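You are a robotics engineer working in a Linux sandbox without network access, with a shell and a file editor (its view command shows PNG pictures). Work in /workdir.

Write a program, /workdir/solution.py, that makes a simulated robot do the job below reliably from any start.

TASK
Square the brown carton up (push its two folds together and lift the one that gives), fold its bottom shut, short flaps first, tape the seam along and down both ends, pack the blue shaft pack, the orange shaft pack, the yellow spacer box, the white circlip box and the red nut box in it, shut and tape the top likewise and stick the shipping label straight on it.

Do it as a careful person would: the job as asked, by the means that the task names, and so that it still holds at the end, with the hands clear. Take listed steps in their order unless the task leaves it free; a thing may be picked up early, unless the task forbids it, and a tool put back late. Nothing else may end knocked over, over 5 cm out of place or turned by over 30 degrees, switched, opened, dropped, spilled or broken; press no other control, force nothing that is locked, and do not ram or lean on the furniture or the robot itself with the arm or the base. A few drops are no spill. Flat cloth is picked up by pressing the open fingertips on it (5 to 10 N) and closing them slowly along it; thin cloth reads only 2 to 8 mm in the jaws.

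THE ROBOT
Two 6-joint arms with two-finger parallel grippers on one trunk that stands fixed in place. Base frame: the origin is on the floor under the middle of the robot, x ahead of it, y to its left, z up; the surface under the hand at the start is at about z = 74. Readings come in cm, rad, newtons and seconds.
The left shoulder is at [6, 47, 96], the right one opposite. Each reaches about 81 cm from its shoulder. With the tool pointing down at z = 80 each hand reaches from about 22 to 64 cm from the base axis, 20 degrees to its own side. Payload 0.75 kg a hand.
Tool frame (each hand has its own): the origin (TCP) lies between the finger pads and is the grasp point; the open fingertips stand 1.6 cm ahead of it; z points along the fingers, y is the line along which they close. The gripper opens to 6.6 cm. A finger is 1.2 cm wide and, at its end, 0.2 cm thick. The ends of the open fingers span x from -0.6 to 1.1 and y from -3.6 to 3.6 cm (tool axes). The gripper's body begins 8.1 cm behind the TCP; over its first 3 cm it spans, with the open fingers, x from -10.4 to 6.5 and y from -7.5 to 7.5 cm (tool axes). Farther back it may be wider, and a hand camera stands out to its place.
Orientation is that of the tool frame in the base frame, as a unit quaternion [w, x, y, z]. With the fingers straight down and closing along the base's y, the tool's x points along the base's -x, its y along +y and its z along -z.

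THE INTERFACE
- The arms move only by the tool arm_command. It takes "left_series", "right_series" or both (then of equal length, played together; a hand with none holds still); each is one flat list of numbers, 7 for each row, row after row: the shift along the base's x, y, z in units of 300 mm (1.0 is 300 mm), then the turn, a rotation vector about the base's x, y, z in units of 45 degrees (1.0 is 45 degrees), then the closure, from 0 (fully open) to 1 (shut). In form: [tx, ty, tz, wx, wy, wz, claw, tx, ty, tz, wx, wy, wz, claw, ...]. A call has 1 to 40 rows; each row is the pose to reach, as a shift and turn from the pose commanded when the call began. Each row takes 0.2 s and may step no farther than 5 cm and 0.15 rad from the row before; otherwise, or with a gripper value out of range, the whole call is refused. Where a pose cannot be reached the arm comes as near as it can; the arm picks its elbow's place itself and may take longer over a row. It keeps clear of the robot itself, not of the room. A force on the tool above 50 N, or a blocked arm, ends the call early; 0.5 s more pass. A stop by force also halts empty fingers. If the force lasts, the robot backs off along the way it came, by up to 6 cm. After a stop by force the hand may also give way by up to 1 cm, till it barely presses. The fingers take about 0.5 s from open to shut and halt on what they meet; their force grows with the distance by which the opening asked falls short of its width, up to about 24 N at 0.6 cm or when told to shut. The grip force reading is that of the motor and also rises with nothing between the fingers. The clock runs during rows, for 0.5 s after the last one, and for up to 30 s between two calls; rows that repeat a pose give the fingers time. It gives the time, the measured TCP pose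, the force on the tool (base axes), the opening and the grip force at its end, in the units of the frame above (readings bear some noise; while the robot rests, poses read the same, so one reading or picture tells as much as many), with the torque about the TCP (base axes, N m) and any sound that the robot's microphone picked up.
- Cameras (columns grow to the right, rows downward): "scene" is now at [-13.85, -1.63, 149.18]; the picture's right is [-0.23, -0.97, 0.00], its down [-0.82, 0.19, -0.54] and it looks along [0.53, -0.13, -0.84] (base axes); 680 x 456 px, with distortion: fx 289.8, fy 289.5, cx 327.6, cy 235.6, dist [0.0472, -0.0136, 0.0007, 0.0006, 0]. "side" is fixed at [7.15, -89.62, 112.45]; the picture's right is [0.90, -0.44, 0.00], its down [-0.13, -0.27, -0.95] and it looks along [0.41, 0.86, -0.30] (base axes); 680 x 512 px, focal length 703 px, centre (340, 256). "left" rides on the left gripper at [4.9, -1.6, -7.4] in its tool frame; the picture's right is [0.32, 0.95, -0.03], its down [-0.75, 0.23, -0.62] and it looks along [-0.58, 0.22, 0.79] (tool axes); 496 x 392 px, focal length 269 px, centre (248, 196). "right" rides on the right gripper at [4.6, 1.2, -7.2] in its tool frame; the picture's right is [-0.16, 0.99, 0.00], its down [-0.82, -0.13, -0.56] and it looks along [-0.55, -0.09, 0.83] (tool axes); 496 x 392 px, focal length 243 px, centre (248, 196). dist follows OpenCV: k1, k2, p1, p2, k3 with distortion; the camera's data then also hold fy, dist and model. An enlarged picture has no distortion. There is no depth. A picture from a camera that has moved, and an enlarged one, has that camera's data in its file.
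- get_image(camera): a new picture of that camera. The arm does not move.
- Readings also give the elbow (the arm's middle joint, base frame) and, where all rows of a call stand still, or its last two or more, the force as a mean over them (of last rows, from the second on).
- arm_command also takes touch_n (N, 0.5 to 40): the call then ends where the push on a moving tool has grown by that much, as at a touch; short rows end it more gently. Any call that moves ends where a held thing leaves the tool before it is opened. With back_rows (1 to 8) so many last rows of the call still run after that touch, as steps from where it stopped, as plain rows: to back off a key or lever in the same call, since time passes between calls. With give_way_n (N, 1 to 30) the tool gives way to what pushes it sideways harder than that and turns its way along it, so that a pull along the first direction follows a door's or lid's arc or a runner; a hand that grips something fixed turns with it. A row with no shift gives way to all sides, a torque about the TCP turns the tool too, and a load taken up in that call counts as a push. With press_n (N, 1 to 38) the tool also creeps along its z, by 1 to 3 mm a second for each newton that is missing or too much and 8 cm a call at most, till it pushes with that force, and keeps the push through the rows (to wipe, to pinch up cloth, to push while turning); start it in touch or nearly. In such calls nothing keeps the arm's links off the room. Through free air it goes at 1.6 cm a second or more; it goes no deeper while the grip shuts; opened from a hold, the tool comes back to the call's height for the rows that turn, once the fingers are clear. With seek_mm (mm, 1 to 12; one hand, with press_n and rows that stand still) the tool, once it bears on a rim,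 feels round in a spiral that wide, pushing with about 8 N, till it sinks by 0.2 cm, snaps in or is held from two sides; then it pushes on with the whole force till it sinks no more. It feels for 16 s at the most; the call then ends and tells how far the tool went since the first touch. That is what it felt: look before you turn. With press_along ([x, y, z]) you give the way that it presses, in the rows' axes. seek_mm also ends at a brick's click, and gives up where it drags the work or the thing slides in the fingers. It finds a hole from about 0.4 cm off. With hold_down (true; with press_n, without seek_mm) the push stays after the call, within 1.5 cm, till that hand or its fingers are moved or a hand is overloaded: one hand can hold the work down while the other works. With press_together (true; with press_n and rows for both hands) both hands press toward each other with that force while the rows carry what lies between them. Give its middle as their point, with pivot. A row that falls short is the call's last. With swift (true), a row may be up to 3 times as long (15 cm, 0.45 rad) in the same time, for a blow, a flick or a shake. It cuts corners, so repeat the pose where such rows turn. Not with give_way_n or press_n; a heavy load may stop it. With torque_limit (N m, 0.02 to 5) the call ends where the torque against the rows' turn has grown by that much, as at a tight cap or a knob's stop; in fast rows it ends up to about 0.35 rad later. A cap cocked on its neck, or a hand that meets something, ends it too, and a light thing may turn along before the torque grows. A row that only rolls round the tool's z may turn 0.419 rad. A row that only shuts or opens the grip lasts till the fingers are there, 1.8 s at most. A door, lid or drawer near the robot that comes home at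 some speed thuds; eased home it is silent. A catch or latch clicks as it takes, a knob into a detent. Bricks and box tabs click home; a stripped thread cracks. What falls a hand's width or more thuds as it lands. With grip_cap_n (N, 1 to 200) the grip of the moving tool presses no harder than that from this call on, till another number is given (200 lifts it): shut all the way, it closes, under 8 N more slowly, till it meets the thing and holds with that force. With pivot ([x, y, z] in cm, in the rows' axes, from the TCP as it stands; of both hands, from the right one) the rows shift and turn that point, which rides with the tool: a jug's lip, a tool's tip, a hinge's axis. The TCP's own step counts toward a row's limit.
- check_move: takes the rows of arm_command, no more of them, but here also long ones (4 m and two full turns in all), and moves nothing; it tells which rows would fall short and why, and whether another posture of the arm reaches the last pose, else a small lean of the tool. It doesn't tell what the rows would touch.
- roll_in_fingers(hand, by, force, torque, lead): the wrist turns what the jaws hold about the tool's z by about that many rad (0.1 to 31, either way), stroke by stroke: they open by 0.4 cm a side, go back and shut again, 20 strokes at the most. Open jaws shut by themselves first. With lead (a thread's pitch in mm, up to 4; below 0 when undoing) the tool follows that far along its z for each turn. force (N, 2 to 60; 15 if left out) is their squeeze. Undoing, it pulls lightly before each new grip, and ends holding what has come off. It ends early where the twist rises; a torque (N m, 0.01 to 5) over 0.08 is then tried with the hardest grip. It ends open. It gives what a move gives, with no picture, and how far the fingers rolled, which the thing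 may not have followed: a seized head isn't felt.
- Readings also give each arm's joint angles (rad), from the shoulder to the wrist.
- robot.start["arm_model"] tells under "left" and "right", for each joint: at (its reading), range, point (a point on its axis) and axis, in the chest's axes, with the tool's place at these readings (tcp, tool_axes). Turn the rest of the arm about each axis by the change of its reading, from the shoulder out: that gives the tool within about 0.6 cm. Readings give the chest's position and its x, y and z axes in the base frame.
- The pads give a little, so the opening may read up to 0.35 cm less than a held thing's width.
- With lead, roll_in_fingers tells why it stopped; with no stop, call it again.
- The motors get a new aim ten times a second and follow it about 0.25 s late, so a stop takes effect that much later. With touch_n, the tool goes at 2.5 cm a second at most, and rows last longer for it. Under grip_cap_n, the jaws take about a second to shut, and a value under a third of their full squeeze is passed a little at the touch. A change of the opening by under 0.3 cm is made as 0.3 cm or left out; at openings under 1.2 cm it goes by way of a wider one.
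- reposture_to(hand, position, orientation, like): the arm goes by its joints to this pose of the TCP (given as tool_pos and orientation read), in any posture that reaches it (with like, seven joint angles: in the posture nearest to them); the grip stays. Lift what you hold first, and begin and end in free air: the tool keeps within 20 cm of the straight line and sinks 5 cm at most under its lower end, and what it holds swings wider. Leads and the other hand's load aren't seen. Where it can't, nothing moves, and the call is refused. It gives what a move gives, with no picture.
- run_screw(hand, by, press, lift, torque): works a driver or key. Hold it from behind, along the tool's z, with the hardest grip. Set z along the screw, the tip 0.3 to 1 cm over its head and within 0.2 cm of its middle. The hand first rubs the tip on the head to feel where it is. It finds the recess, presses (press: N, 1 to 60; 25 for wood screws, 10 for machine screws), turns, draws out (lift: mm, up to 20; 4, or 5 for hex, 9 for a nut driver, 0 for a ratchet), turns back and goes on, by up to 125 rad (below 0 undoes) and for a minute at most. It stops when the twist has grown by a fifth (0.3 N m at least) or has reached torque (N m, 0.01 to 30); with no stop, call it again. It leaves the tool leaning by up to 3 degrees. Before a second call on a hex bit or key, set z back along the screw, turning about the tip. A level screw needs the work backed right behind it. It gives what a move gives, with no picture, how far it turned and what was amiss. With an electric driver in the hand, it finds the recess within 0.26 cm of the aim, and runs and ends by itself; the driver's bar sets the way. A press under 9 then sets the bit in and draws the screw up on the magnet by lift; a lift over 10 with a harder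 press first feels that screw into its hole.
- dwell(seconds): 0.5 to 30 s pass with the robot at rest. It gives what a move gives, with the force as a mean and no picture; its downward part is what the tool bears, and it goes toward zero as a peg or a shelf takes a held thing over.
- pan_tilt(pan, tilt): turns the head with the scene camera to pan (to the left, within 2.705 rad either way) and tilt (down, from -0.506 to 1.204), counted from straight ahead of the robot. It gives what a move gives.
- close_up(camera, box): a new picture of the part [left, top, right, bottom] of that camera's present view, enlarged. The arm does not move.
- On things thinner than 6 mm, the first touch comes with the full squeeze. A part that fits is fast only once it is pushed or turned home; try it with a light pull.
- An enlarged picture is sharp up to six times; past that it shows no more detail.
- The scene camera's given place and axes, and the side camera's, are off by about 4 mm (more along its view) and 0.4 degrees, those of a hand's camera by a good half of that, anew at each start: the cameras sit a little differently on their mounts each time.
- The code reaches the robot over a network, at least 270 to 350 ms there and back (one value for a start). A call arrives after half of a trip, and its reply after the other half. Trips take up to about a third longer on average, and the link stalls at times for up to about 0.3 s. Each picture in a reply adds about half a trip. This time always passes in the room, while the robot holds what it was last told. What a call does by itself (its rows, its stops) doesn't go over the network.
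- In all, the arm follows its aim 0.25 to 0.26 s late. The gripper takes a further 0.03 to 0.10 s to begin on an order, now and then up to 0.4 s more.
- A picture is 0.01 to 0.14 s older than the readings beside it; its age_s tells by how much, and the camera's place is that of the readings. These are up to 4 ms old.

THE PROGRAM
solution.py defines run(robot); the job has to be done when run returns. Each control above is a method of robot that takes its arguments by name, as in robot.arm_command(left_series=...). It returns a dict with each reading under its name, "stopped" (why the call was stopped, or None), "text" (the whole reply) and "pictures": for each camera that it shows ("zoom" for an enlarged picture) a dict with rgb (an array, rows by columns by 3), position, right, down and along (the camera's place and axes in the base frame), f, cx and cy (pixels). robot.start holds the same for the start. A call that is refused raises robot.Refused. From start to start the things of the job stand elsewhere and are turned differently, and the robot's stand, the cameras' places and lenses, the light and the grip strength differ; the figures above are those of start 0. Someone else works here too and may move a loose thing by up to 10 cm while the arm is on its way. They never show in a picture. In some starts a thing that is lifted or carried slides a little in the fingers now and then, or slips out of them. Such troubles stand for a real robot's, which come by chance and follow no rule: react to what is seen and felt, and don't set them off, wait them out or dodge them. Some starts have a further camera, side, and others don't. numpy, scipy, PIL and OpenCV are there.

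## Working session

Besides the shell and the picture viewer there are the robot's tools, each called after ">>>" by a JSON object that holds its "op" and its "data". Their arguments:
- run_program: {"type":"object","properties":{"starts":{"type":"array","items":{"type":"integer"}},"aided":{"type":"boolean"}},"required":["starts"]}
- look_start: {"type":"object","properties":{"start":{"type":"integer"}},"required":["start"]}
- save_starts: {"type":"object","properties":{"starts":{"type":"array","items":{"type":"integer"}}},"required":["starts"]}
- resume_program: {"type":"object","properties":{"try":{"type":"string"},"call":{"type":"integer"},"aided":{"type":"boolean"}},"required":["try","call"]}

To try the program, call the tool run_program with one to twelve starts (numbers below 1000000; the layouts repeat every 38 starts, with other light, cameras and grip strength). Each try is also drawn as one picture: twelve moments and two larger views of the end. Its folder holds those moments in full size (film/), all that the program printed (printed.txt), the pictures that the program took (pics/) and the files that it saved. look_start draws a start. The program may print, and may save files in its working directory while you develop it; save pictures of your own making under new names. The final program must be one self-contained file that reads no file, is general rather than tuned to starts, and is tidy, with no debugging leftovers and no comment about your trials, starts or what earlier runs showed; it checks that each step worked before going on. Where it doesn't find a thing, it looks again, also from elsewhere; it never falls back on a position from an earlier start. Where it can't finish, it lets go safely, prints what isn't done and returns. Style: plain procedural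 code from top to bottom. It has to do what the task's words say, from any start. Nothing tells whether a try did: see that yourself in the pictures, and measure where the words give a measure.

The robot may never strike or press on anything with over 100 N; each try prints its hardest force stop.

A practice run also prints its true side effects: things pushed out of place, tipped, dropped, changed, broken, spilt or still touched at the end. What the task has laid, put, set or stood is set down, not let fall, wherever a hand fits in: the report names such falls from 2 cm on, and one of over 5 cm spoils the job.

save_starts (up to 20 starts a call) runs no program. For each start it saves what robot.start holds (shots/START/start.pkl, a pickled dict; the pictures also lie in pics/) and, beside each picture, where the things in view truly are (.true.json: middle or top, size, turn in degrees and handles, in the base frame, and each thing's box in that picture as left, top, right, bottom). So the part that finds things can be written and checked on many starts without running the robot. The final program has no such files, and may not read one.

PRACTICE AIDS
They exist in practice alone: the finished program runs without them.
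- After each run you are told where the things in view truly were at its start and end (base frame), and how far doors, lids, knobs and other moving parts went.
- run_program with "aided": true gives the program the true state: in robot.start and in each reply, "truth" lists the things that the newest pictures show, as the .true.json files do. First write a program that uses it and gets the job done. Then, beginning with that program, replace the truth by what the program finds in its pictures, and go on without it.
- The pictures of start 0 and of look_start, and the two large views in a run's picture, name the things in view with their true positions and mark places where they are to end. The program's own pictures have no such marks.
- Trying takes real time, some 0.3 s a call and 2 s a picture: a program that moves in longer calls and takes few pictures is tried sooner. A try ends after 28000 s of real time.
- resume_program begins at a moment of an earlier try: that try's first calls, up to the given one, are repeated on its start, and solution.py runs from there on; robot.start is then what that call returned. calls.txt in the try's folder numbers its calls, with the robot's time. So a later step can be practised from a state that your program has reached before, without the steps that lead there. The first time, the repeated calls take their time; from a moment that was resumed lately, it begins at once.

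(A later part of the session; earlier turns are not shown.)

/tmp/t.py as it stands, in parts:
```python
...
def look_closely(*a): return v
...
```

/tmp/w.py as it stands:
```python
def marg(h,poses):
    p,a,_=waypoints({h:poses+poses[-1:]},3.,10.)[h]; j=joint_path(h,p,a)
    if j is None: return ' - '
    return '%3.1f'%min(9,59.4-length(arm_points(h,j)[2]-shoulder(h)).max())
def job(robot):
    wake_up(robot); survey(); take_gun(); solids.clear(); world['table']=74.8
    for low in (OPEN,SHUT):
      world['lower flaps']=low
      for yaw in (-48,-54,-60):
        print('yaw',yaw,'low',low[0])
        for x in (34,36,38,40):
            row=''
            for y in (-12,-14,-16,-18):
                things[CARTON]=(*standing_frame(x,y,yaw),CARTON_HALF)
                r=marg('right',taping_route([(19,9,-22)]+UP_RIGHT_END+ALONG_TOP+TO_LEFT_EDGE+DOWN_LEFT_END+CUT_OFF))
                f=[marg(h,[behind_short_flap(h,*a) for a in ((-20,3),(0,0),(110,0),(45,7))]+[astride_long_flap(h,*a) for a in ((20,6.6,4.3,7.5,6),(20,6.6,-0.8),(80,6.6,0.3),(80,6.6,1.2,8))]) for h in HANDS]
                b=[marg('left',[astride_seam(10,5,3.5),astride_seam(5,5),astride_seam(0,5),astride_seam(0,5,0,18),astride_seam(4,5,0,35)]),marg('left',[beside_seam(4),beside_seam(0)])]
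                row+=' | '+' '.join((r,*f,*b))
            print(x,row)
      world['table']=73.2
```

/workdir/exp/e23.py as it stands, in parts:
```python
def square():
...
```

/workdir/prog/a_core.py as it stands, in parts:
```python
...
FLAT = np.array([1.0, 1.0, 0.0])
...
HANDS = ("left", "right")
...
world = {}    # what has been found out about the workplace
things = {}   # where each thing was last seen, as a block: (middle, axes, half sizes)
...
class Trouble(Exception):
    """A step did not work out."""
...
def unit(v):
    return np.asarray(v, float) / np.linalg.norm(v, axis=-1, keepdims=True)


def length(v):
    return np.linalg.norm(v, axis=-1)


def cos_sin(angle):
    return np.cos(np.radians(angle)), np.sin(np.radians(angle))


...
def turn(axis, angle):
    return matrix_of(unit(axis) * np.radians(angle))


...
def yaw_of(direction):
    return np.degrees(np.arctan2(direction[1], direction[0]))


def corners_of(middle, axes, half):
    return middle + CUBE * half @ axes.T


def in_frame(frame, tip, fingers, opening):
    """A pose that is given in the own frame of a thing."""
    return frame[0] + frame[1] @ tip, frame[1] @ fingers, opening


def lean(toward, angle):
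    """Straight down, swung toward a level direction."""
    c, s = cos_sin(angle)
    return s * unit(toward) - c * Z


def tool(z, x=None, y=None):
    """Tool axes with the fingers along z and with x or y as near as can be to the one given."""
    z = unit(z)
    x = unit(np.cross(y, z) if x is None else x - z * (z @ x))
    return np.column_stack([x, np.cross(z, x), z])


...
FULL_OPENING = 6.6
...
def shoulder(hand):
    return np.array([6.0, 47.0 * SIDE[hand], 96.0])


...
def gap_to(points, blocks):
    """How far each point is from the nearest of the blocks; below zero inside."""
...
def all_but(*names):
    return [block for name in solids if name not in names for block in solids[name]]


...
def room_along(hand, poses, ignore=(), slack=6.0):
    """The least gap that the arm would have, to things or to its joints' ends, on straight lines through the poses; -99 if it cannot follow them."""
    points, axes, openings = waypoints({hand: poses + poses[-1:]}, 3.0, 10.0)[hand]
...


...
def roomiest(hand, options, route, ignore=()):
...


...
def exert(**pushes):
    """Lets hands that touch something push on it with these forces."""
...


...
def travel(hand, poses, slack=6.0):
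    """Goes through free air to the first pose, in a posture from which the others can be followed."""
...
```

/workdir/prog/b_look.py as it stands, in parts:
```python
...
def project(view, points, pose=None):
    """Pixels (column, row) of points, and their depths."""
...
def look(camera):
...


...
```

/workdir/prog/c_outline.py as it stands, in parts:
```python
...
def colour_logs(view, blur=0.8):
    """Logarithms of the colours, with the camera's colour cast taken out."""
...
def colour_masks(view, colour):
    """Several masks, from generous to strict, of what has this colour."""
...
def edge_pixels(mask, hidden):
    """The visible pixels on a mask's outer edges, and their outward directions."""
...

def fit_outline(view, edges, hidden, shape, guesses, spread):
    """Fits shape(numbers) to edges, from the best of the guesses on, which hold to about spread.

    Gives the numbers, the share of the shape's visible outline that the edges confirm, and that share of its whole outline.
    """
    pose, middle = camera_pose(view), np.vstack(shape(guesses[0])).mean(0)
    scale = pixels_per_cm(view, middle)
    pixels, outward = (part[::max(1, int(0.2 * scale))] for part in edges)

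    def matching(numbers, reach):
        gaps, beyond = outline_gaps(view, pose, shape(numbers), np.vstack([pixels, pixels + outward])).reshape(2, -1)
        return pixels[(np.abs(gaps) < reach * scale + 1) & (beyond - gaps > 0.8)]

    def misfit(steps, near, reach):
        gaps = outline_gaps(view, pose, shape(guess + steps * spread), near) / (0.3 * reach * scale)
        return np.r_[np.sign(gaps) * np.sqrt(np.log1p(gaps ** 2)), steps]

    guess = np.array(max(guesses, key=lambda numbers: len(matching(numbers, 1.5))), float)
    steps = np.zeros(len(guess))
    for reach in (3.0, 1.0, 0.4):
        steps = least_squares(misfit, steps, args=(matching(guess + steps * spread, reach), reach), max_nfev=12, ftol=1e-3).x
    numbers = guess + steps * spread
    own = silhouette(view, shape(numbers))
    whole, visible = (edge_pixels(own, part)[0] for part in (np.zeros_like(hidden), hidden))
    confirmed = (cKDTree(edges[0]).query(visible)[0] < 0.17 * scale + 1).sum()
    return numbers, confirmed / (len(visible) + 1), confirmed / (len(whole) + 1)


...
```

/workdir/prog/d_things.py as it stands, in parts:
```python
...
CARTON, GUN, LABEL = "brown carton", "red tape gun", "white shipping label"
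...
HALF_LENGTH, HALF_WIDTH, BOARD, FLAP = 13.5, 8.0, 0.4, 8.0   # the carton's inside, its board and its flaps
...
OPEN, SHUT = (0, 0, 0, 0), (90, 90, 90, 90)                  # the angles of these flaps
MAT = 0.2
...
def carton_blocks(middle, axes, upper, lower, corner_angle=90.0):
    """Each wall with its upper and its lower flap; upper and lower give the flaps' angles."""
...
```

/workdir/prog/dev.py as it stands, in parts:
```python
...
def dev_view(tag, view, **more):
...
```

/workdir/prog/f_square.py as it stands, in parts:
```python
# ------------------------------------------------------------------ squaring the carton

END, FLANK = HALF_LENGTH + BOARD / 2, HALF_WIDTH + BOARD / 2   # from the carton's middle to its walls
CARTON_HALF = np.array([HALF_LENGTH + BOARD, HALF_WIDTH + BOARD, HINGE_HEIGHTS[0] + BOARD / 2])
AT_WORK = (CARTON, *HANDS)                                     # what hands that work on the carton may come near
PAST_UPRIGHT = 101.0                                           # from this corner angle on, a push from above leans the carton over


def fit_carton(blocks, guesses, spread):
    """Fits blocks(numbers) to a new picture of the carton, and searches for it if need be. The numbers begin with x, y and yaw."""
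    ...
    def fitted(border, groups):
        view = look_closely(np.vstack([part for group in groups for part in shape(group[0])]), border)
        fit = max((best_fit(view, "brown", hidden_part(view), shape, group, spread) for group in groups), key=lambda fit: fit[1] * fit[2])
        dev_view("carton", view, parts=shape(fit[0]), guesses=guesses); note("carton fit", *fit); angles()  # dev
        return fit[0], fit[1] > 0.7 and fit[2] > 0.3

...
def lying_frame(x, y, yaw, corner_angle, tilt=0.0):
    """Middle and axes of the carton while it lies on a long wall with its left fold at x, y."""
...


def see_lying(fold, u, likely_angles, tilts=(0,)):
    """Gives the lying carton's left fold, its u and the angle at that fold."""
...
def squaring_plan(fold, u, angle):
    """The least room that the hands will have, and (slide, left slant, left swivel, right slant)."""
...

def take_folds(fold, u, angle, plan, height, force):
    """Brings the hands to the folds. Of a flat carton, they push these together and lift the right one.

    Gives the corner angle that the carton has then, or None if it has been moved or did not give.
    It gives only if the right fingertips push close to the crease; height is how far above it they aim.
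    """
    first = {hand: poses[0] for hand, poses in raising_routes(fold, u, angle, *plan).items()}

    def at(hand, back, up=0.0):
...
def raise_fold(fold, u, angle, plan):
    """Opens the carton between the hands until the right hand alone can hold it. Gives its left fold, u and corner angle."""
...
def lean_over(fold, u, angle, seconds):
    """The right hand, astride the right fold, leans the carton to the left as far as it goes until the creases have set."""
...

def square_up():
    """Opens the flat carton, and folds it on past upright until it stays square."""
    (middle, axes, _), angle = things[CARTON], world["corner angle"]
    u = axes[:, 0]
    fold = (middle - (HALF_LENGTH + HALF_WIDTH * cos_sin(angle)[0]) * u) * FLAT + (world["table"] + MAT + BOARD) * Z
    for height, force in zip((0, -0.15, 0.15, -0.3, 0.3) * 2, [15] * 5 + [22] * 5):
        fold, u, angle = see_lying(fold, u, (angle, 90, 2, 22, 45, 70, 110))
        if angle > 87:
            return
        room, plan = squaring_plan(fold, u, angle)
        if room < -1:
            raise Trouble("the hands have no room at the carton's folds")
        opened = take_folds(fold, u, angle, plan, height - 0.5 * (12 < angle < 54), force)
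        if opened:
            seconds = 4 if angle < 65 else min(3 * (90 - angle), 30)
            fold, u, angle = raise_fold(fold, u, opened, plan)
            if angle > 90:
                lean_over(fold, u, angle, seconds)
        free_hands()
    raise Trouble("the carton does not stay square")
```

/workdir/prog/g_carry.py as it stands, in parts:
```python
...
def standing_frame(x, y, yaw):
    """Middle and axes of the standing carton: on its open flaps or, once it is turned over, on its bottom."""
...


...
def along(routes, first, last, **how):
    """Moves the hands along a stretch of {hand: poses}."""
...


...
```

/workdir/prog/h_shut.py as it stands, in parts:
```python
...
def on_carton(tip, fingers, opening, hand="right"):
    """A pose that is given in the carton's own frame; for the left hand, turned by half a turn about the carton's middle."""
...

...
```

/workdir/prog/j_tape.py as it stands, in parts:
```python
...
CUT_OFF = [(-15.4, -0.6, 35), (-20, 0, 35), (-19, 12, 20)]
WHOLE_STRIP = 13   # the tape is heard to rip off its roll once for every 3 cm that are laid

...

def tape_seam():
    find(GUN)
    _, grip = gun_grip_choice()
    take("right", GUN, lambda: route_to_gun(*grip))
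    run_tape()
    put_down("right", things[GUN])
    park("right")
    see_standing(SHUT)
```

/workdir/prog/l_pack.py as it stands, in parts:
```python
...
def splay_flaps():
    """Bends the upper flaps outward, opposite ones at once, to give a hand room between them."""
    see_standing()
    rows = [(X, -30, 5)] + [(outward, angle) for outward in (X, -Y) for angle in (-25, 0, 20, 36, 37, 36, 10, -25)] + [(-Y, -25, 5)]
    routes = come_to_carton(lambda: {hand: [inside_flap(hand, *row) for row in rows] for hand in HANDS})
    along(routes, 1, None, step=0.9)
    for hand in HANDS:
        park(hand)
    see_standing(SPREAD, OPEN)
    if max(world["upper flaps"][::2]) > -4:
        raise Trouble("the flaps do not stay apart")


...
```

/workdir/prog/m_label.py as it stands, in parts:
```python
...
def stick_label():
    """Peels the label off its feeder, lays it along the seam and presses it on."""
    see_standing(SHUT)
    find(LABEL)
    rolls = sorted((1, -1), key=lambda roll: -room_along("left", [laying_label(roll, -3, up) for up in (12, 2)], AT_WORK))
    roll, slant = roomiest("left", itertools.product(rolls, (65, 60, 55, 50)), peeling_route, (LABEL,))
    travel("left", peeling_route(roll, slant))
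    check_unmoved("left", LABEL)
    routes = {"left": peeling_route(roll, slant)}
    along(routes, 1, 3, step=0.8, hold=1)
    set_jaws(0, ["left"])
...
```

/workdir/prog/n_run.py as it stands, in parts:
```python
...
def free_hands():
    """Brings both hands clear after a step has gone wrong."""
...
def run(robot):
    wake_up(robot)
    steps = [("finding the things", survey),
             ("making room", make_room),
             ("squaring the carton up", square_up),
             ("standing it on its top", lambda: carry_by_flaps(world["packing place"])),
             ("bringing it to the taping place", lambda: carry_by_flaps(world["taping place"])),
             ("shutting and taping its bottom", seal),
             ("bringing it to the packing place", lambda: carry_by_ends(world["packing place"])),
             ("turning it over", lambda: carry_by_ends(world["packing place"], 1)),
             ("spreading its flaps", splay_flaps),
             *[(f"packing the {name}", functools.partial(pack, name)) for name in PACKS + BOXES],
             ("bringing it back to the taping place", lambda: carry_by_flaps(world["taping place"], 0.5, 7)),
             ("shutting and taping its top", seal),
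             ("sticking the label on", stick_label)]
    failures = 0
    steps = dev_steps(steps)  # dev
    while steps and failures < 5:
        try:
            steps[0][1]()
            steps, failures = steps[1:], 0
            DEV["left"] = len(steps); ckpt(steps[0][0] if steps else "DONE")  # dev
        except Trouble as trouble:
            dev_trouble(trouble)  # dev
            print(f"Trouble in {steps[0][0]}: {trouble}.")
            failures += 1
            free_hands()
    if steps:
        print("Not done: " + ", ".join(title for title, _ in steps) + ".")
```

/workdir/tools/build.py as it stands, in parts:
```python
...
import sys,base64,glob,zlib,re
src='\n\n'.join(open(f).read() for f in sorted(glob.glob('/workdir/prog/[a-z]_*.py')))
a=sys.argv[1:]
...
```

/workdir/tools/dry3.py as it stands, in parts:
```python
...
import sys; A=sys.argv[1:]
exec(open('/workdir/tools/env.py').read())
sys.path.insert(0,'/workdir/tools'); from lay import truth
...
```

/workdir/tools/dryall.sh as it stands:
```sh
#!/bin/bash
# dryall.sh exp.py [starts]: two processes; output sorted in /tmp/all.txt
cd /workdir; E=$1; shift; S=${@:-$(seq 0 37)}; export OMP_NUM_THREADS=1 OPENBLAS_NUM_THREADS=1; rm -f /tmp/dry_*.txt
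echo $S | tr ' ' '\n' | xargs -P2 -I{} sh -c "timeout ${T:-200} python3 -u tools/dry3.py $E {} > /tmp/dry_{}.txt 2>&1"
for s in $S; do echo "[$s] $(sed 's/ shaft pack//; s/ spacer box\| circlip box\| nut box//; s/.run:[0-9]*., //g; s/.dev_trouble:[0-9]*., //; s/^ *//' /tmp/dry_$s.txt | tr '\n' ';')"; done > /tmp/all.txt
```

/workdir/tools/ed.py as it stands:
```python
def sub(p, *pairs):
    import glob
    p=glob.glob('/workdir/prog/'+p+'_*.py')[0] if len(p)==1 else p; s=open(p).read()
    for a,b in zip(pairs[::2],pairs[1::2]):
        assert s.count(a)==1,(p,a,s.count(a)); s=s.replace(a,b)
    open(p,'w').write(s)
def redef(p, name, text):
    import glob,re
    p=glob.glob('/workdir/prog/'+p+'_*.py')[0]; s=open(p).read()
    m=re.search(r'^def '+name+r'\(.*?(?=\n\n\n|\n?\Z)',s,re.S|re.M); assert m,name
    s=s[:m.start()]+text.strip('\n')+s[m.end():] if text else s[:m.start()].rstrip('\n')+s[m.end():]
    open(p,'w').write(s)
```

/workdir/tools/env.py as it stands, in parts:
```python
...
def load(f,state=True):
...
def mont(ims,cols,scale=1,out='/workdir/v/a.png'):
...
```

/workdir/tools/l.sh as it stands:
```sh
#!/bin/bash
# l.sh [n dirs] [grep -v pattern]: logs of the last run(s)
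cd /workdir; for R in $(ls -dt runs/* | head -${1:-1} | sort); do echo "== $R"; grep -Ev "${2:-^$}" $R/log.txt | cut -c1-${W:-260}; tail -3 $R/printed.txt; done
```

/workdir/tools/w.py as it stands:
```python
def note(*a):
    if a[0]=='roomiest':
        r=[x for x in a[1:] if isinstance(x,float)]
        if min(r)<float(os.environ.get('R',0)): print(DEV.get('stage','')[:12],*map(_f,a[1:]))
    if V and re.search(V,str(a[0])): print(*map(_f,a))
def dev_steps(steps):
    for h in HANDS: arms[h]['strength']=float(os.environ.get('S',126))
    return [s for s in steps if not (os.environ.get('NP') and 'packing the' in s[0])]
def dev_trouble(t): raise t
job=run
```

View /workdir/v/a.png

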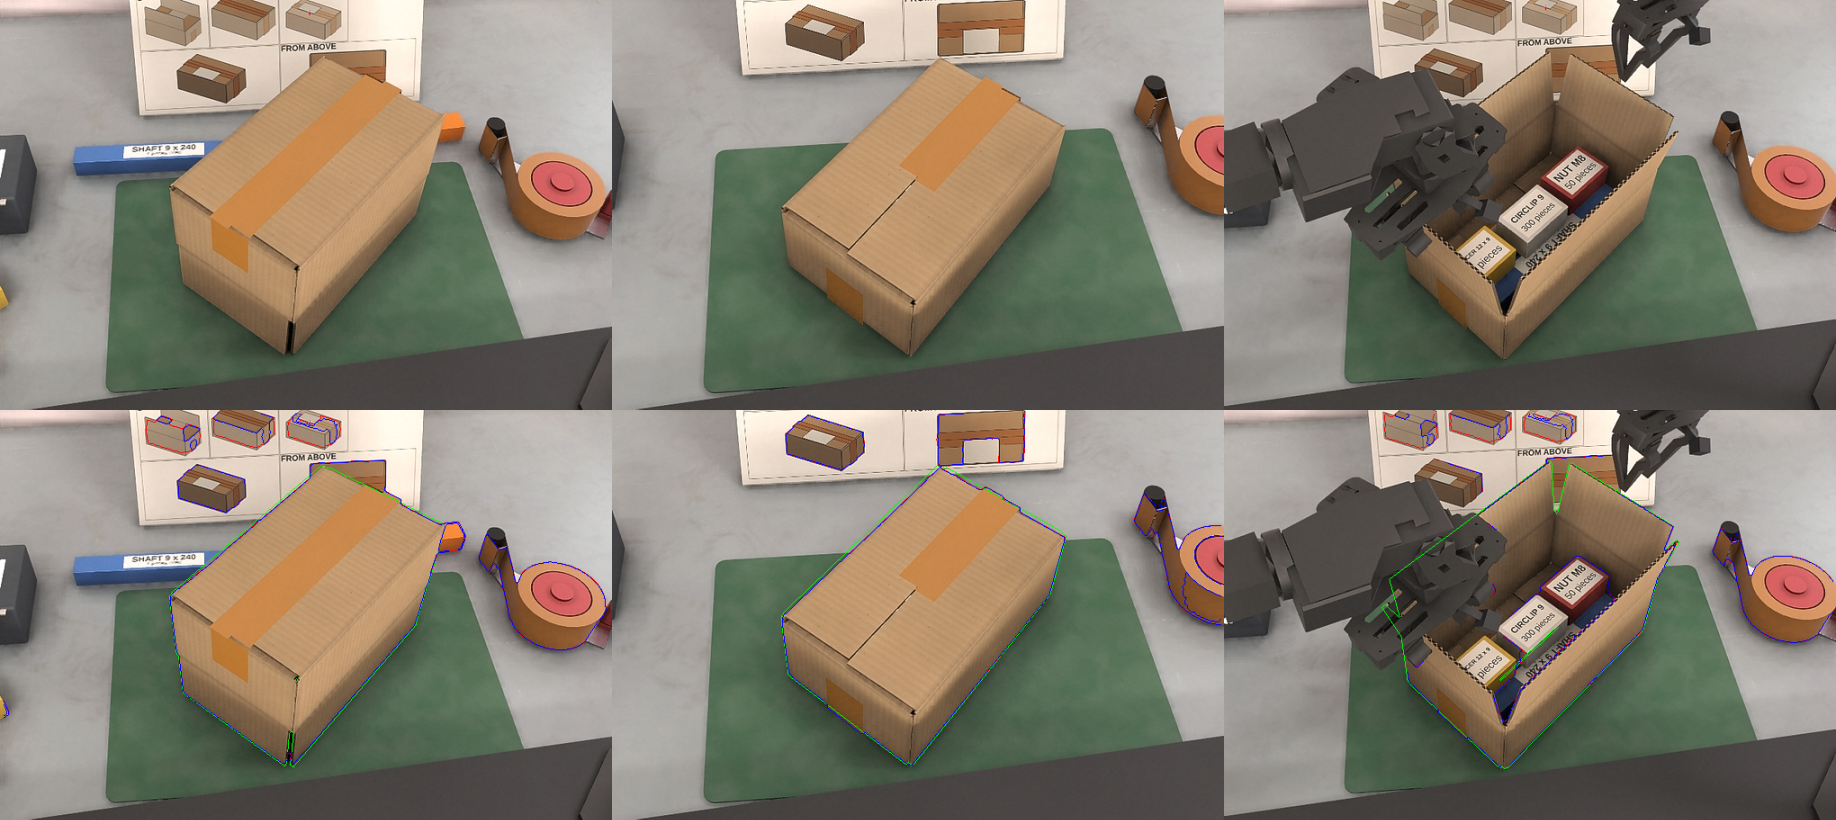

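```bash
cd /workdir && cat > /tmp/e.py <<'EOF'
exec(open('/workdir/tools/ed.py').read())
sub('c','def fit_outline(view, edges, hidden, shape, guesses, spread):','def fit_outline(view, edges, hidden, shape, guesses, spread, tolerance=0.17):','< 0.17 * scale + 1','< tolerance * scale + 1')
redef('c','best_fit','''
def best_fit(view, colour, hidden, shape, guesses, spread, tolerance=0.17):
    """The best fit of a shape to any of a colour's masks."""
    return max((fit_outline(view, edge_pixels(mask, hidden), hidden, shape, guesses, np.array(spread), tolerance)
                for mask in colour_masks(view, colour)), key=lambda fit: fit[1] * fit[2])
''')
sub('f','shape, group, spread) for group in groups), key','shape, group, spread, 0.35) for group in groups), key')
sub('f','''def take_folds(''','''def dragging_route(hand, places, way, side, roll):
    """Poses that set a hand's pads on the flat carton, take it through the places (left fold, axes) and leave it."""
    fold, axes = places[0]
    away = unit((fold + axes @ [way, side, 0] - shoulder(hand)) * FLAT) @ axes
    fingers = tool(lean(away, 17), x=-away) @ turn(Z, roll)
    return [in_frame(place, [way, side, up], fingers, 4.0) for place, up in [(places[0], 7), *((place, 0.6) for place in places), (places[-1], 7)]]


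def drag_to_roomier_place(fold, u, angle, room):
    """Slides the carton under the pads of both hands to where it is easier to open. Tells whether there was such a place."""
    rim = np.array([[way, side, 0] for way in np.linspace(0, 43, 23) for side in np.linspace(-13, 13, 14)])
    needed = min(gap_to(fold + rim @ turn(Z, yaw_of(u)).T, all_but(CARTON)).min() - 0.2, 1.0)
    for share, shift in itertools.product((0.3, 0.5, 0.7, 1.0), (0 * X, -3 * X, 3 * X, -5 * Y, 5 * Y)):
        places = [(fold + t * (share * (ROOMY_FOLD - fold) * FLAT + shift), turn(Z, yaw_of(u) - t * share * (90 + yaw_of(u))))
                  for t in np.linspace(0, 1, 7)]
        if (min(gap_to(place + rim @ axes.T, all_but(CARTON)).min() for place, axes in places) >= needed
                and squaring_plan(places[-1][0], places[-1][1][:, 0], angle)[0] > max(room + 0.5, 0.3)):
            break
    else:
        return False
    spots = {"left": itertools.product((3.5,), (-5, -9.5, 0, 5), (0, 40, -40)), "right": itertools.product((26, 21, 33), (0, 5, 9), (0, 40, -40))}
    routes = {hand: dragging_route(hand, places, *roomiest(hand, spots[hand], functools.partial(dragging_route, hand, places), (*AT_WORK, "table")))
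              for hand in HANDS}
    for hand in HANDS:
        travel(hand, routes[hand])
    if length(see_lying(fold, u, [angle])[0] - fold) < 1:
        along(routes, 1, 2, step=0.8)
        exert(left=-6 * Z, right=-6 * Z)
        along(routes, 2, -1, step=1, swing=3)
        exert(left=0 * Z, right=0 * Z)
        along(routes, -1, None)
        things[CARTON] = (*lying_frame(*places[-1][0][:2], yaw_of(places[-1][1][:, 0]), angle), CARTON_HALF)
    return True


def take_folds(''','''leans the carton over
''','''leans the carton over
ROOMY_FOLD = np.array([41.0, 8.0, 0.0])                        # with its left fold here, the flat carton suits both arms
''')
redef('f','square_up','''
def square_up():
    """Opens the flat carton, and folds it on past upright until it stays square."""
    tries = list(zip((0, -0.15, 0.15, -0.3, 0.3) * 2, [15] * 5 + [22] * 5))
    for _ in range(len(tries)):
        (middle, axes, _), angle = things[CARTON], world["corner angle"]
        fold = (middle - (HALF_LENGTH + HALF_WIDTH * cos_sin(angle)[0]) * axes[:, 0]) * FLAT + (world["table"] + MAT + BOARD) * Z
        fold, u, angle = see_lying(fold, axes[:, 0], (angle, 90, 2, 22, 45, 70, 110))
        if angle > 86:
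            return
        room, plan = squaring_plan(fold, u, angle)
        if room > 0.1 or angle > 30 or not drag_to_roomier_place(fold, u, angle, room):
            if room < -1:
                raise Trouble("the hands have no room at the carton's folds")
            height, force = tries.pop(0)
            opened = take_folds(fold, u, angle, plan, height - 0.5 * (12 < angle < 54), force)
            if opened:
                fold, u, held = raise_fold(fold, u, opened, plan)
                if held > 90:
                    lean_over(fold, u, held, 4 if angle < 65 else min(3 * (90 - angle), 30))
        free_hands()
    raise Trouble("the carton does not stay square")
''')
redef('g','see_standing','''
def see_standing(*likely_flaps, spread=12.0):
    """Looks at the standing carton; gives its middle, u and w, and notes the angles of its upper flaps."""
    middle, axes, _ = things[CARTON]
    numbers = fit_carton(lambda n: carton_blocks(*standing_frame(*n[:3]), np.minimum(n[4:], 92), world["lower flaps"], n[3]),
                         [np.array([*middle[:2], yaw_of(axes[:, 0]), 90, *flaps]) for flaps in likely_flaps or [world["upper flaps"]]],
                         [2, 2, 8, 3 if world["lower flaps"] == OPEN else 0.5] + [spread] * 4)
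    things[CARTON] = middle, axes, _ = (*standing_frame(*numbers[:3]), CARTON_HALF)
    world["upper flaps"] = np.minimum(numbers[4:], 90)
    return middle, axes[:, 0], axes[:, 1]


def see_shut():
    return see_standing(SHUT, spread=0.01)
''')
for f in 'jm':
    import glob; p=glob.glob('/workdir/prog/'+f+'_*.py')[0]; s=open(p).read().replace('see_standing(SHUT)','see_shut()'); open(p,'w').write(s)
sub('j','''def tape_seam():''','''def tape_shows(view, spots):
    """For each spot (u, height) in the plane of the seam, whether it is more strongly coloured than the board beside it."""
    middle, axes, _ = things[CARTON]
    logs = colour_logs(view, 2.0)
    points = np.array([[[way, side, height] for side in (-1.2, 1.2, -4.5, 4.5)] for way, height in spots])
    pixels = project(view, middle + points @ axes.T)[0].astype(np.float32)
    strengths = cv2.remap(logs[..., 0] - logs[..., 2], pixels, None, cv2.INTER_LINEAR, borderMode=cv2.BORDER_REPLICATE)
    dev_view("tape", view, pixels=pixels); note("tape", strengths[:, :2].mean(1) / strengths[:, 2:].mean(1))  # dev
    return strengths[:, :2].mean(1) > 1.25 * strengths[:, 2:].mean(1)


def tape_on_top_and_left_end():
    spots = [(way, CARTON_HALF[2]) for way in range(12, -13, -3)] + [(-CARTON_HALF[0], height) for height in TAB_HEIGHTS]
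    return tape_shows(look_closely(corners_of(*things[CARTON]), 3), spots)


def tape_on_right_end():
    """The scene camera cannot see this end; the right hand's can."""
    def route(back, up, slant):
        return [on_carton([END + back, 0, up], tool(lean(-X, slant), x=-Z), FULL_OPENING)]

    travel("right", route(*roomiest("right", itertools.product((6, 9), (7, 10), (25, 15, 35)), route)))
    return tape_shows(look("right"), [(CARTON_HALF[0], height) for height in TAB_HEIGHTS])


def tape_seam():''','WHOLE_STRIP = 13   # the tape is heard to rip off its roll once for every 3 cm that are laid','TAB_HEIGHTS = (3.6, 0.9)   # where the tape has to show on the ends')
EOF
python3 /tmp/e.py; cat > exp/t1.py <<'EOF'
def job(robot):
    see_shut(); tape_on_top_and_left_end(); tape_on_right_end()
    for x,sl,b,up in ((Z,55,6,2),(-Z,35,9,7)):
        r=[on_carton([END + b, 0, up], tool(lean(-X, sl), x=x), FULL_OPENING)]
        if room_along('right',r)>1: travel('right',r); tape_shows(look("right"), [(CARTON_HALF[0], height) for height in TAB_HEIGHTS])
EOF
python3 tools/build.py exp/t1.py 086_start0 327; cat > /tmp/q.py <<'EOF'
exec(open('/workdir/tools/w.py').read())
def dev_steps(steps): return steps[:5]
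EOF
time R=1.2 T=100 tools/dryall.sh /tmp/q.py 10 19 22 24 31 37 4; sed 's/making room[^;]*;//g; s/squaring the//g; s/standing it//g' /tmp/all.txt | cut -c1-630
```

```text
[10]  0.89 (36 40) -1.50 25 -99.00 0; 1.56 (25 20) 1.51 29 0.05 0; 2.16 (20 20) -0.74 25 1.03 2; 1.96 (30 40) 1.56 29 -99.00 0; 1.75 (36 40) 0.18 25 -99.00 0; 1.77 (20 0) 1.73 29 0.59 6; 1.77 (20 0) 1.73 29 0.59 6;  right 0.73 (49 16);10 ok 296 125 4.3;
[19]  -99.00 (20 0) 2.91 33 -99.00 0; 2.14 (30 40) 2.47 33 -1.28 0; 1.85 (25 20) 3.42 33 0.57 2; left -99.00 (3.50 -5 0);19 TROUBLE the left hand has no room ['square_up:213', 'drag_to_roomier_place:131', 'roomiest:441'];
[22]  3.71 (20 0) -0.13 25 1.52 4; 4.28 (20 0) 0.52 25 1.93 2; 4.28 (20 0) 0.52 25 1.93 2;22 ok 209 85 2.7;
[24]  1.56 (25 40) -1.70 25 -99.00 0; 1.75 (25 0) 0.55 25 1.68 2; 1.75 (25 0) 0.55 25 1.68 2;  right 0.53 (49 16);24 ok 276 112 3.0;
[31]  1.55 (25 20) 1.45 25 0.23 2;  right 0.34 (49 16);31 ok 197 80 2.7;
[37]  0.41 (36 40) 0.76 25 -99.00 0; 1.63 (30 20) 2.01 25 0.49 0; 1.63 (30 20) 2.01 25 0.49 0;37 ok 302 126 4.0;
[4]  1.55 (36 40) 1.55 25 0.42 0;4 ok 280 111 3.5;
real	0m12.923s
user	0m24.697s
sys	0m0.668s
```

>>> {"op": "resume_program", "data": {"try": "086_start0", "call": 327}}

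```text
start 0: the program ran to its end; ended at 760 s after 10 calls; force stops 0; side effects: none; picture: runs/087_start0/film.png
truly, at the start (base frame, cm): brown carton middle [36.7, -8.2, 74.2], turned -94.0 degrees; blue shaft pack middle [55.3, -0.3, 75.2], turned -95.0 degrees; brown carton inside top [32.2, -7.9, 82.4], turned -94.0 degrees; orange shaft pack middle [54.6, -30.7, 75.2], turned -88.0 degrees; yellow spacer box middle [45.1, 12.3, 75.6], turned -37.0 degrees; white circlip box middle [31.0, 12.9, 75.6], turned -176.0 degrees; red nut box middle [32.3, 32.5, 75.6], turned 102.0 degrees; shipping label middle [48.8, 24.0, 81.3], turned -94.0 degrees; brown carton left bottom flap middle [28.3, -2.1, 74.9], turned to 0.0 degrees (shut 90.0, open 0.0); brown carton front bottom flap middle [27.6, -7.5, 74.2], turned to 0.0 degrees (shut 90.0, open 0.0); brown carton left wall middle [37.1, -2.7, 74.9], turned to 2.0 degrees (shut 90.0, open 0.0); label feeder middle [51.3, 23.8, 77.6], turned -94.0 degrees; brown carton back bottom flap middle [26.4, -23.5, 75.2], turned to 0.0 degrees (shut 90.0, open 0.0); brown carton back wall middle [35.5, -24.2, 75.2], turned to 178.0 degrees (shut 90.0, open 0.0); brown carton left top flap middle [45.8, -3.4, 74.9], turned to 0.0 degrees (shut 90.0, open 0.0); brown carton front top flap middle [45.8, -8.9, 74.2], turned to 0.0 degrees (shut 90.0, open 0.0)
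truly, at the end (base frame, cm): brown carton middle [32.7, -22.2, 87.2], turned -49.0 degrees; blue shaft pack middle [55.3, -0.3, 75.2], turned -95.0 degrees; brown carton inside top [38.8, -16.8, 91.6], turned -49.0 degrees; orange shaft pack middle [55.0, -30.6, 75.2], turned -90.0 degrees; yellow spacer box middle [36.0, 24.5, 75.6], turned 120.0 degrees; white circlip box middle [26.3, 25.1, 75.6], turned 120.0 degrees; red nut box middle [29.9, 34.4, 75.6], turned -60.0 degrees; shipping label middle [48.8, 24.0, 81.3], turned -94.0 degrees; brown carton right wall middle [47.7, -26.9, 87.2], turned to 92.0 degrees (shut 90.0, open 0.0); brown carton right bottom flap middle [44.9, -23.9, 91.9], turned to 90.0 degrees (shut 90.0, open 0.0); brown carton right top flap middle [47.7, -26.9, 78.4], turned to 0.0 degrees (shut 90.0, open 0.0); brown carton front bottom flap middle [35.8, -19.5, 92.2], turned to 90.2 degrees (shut 90.0, open 0.0); brown carton back bottom flap middle [41.6, -13.7, 92.2], turned to 90.3 degrees (shut 90.0, open 0.0); brown carton back wall middle [44.6, -11.0, 87.2], turned to 88.0 degrees (shut 90.0, open 0.0); leaflet middle [73.0, -18.9, 87.1], turned -94.0 degrees; red tape gun middle [38.2, -53.5, 76.7], turned 51.0 degrees
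truly, parts that move: brown carton left bottom flap turns from 90 (shut) to 0 (open) degrees: 0 at the start, -17.4 to 105.5 on the way, 90 at the end; brown carton front bottom flap turns from 90 (shut) to 0 (open) degrees: 0 at the start, 0 to 90.3 on the way, 90.2 at the end; brown carton left wall turns from 90 (shut) to 0 (open) degrees: 2 at the start, 2 to 135 on the way, 92 at the end; brown carton back bottom flap turns from 90 (shut) to 0 (open) degrees: 0 at the start, -0.1 to 90.3 on the way, 90.3 at the end; brown carton back wall turns from 90 (shut) to 0 (open) degrees: 178 at the start, 45 to 178 on the way, 88 at the end; brown carton left top flap turns from 90 (shut) to 0 (open) degrees: 0 at the start, 0 to 0 on the way, -0 at the end; brown carton front top flap turns from 90 (shut) to 0 (open) degrees: 0 at the start, -0.2 to 0.3 on the way, 0.3 at the end; brown carton back top flap turns from 90 (shut) to 0 (open) degrees: 0 at the start, -0.2 to 0.3 on the way, 0 at the end
```

```bash
cd /workdir && W=200 tools/l.sh 1 '^[0-9]+  carton'; cat > /tmp/v.py <<'EOF'
import sys; A=sys.argv[1:]
exec(open('/workdir/tools/env.py').read())
ims=[]
for a in A[2:]:
  for f in sorted(glob.glob(f'runs/{a}/view_*tape*')):
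    d=load(f); im=d['view']['rgb'].copy()
    for p in d['pixels'].reshape(-1,2): cv2.circle(im,np.int32(p).tolist(),1,(0,0,255),-1)
    cv2.putText(im,f.split('start')[1].replace('/view_',' ')[:-9],(3,16),0,0.55,(255,255,0),2); ims.append(im)
mont(ims,int(A[0]),float(A[1]))
EOF
cp /tmp/v.py tools/tapes.py; python3 tools/tapes.py 3 0.8 087_start0
```

```text
== runs/087_start0
328 carton fit [ 38.48 -16.62 -48.72  91.74  90.    90.    90.    90.  ] 0.88 0.88
329 tape [1.78 1.77 1.77 1.8  1.8  1.81 1.83 1.83 1.87 2.38 2.36]
329 roomiest right 5.19 (6 7 25)
331 tape [2.32 1.94]
334 tape [1.8  1.93]
337 tape [1.81 1.83]
337 CKPT end t 759.00 cpu 1.21
```

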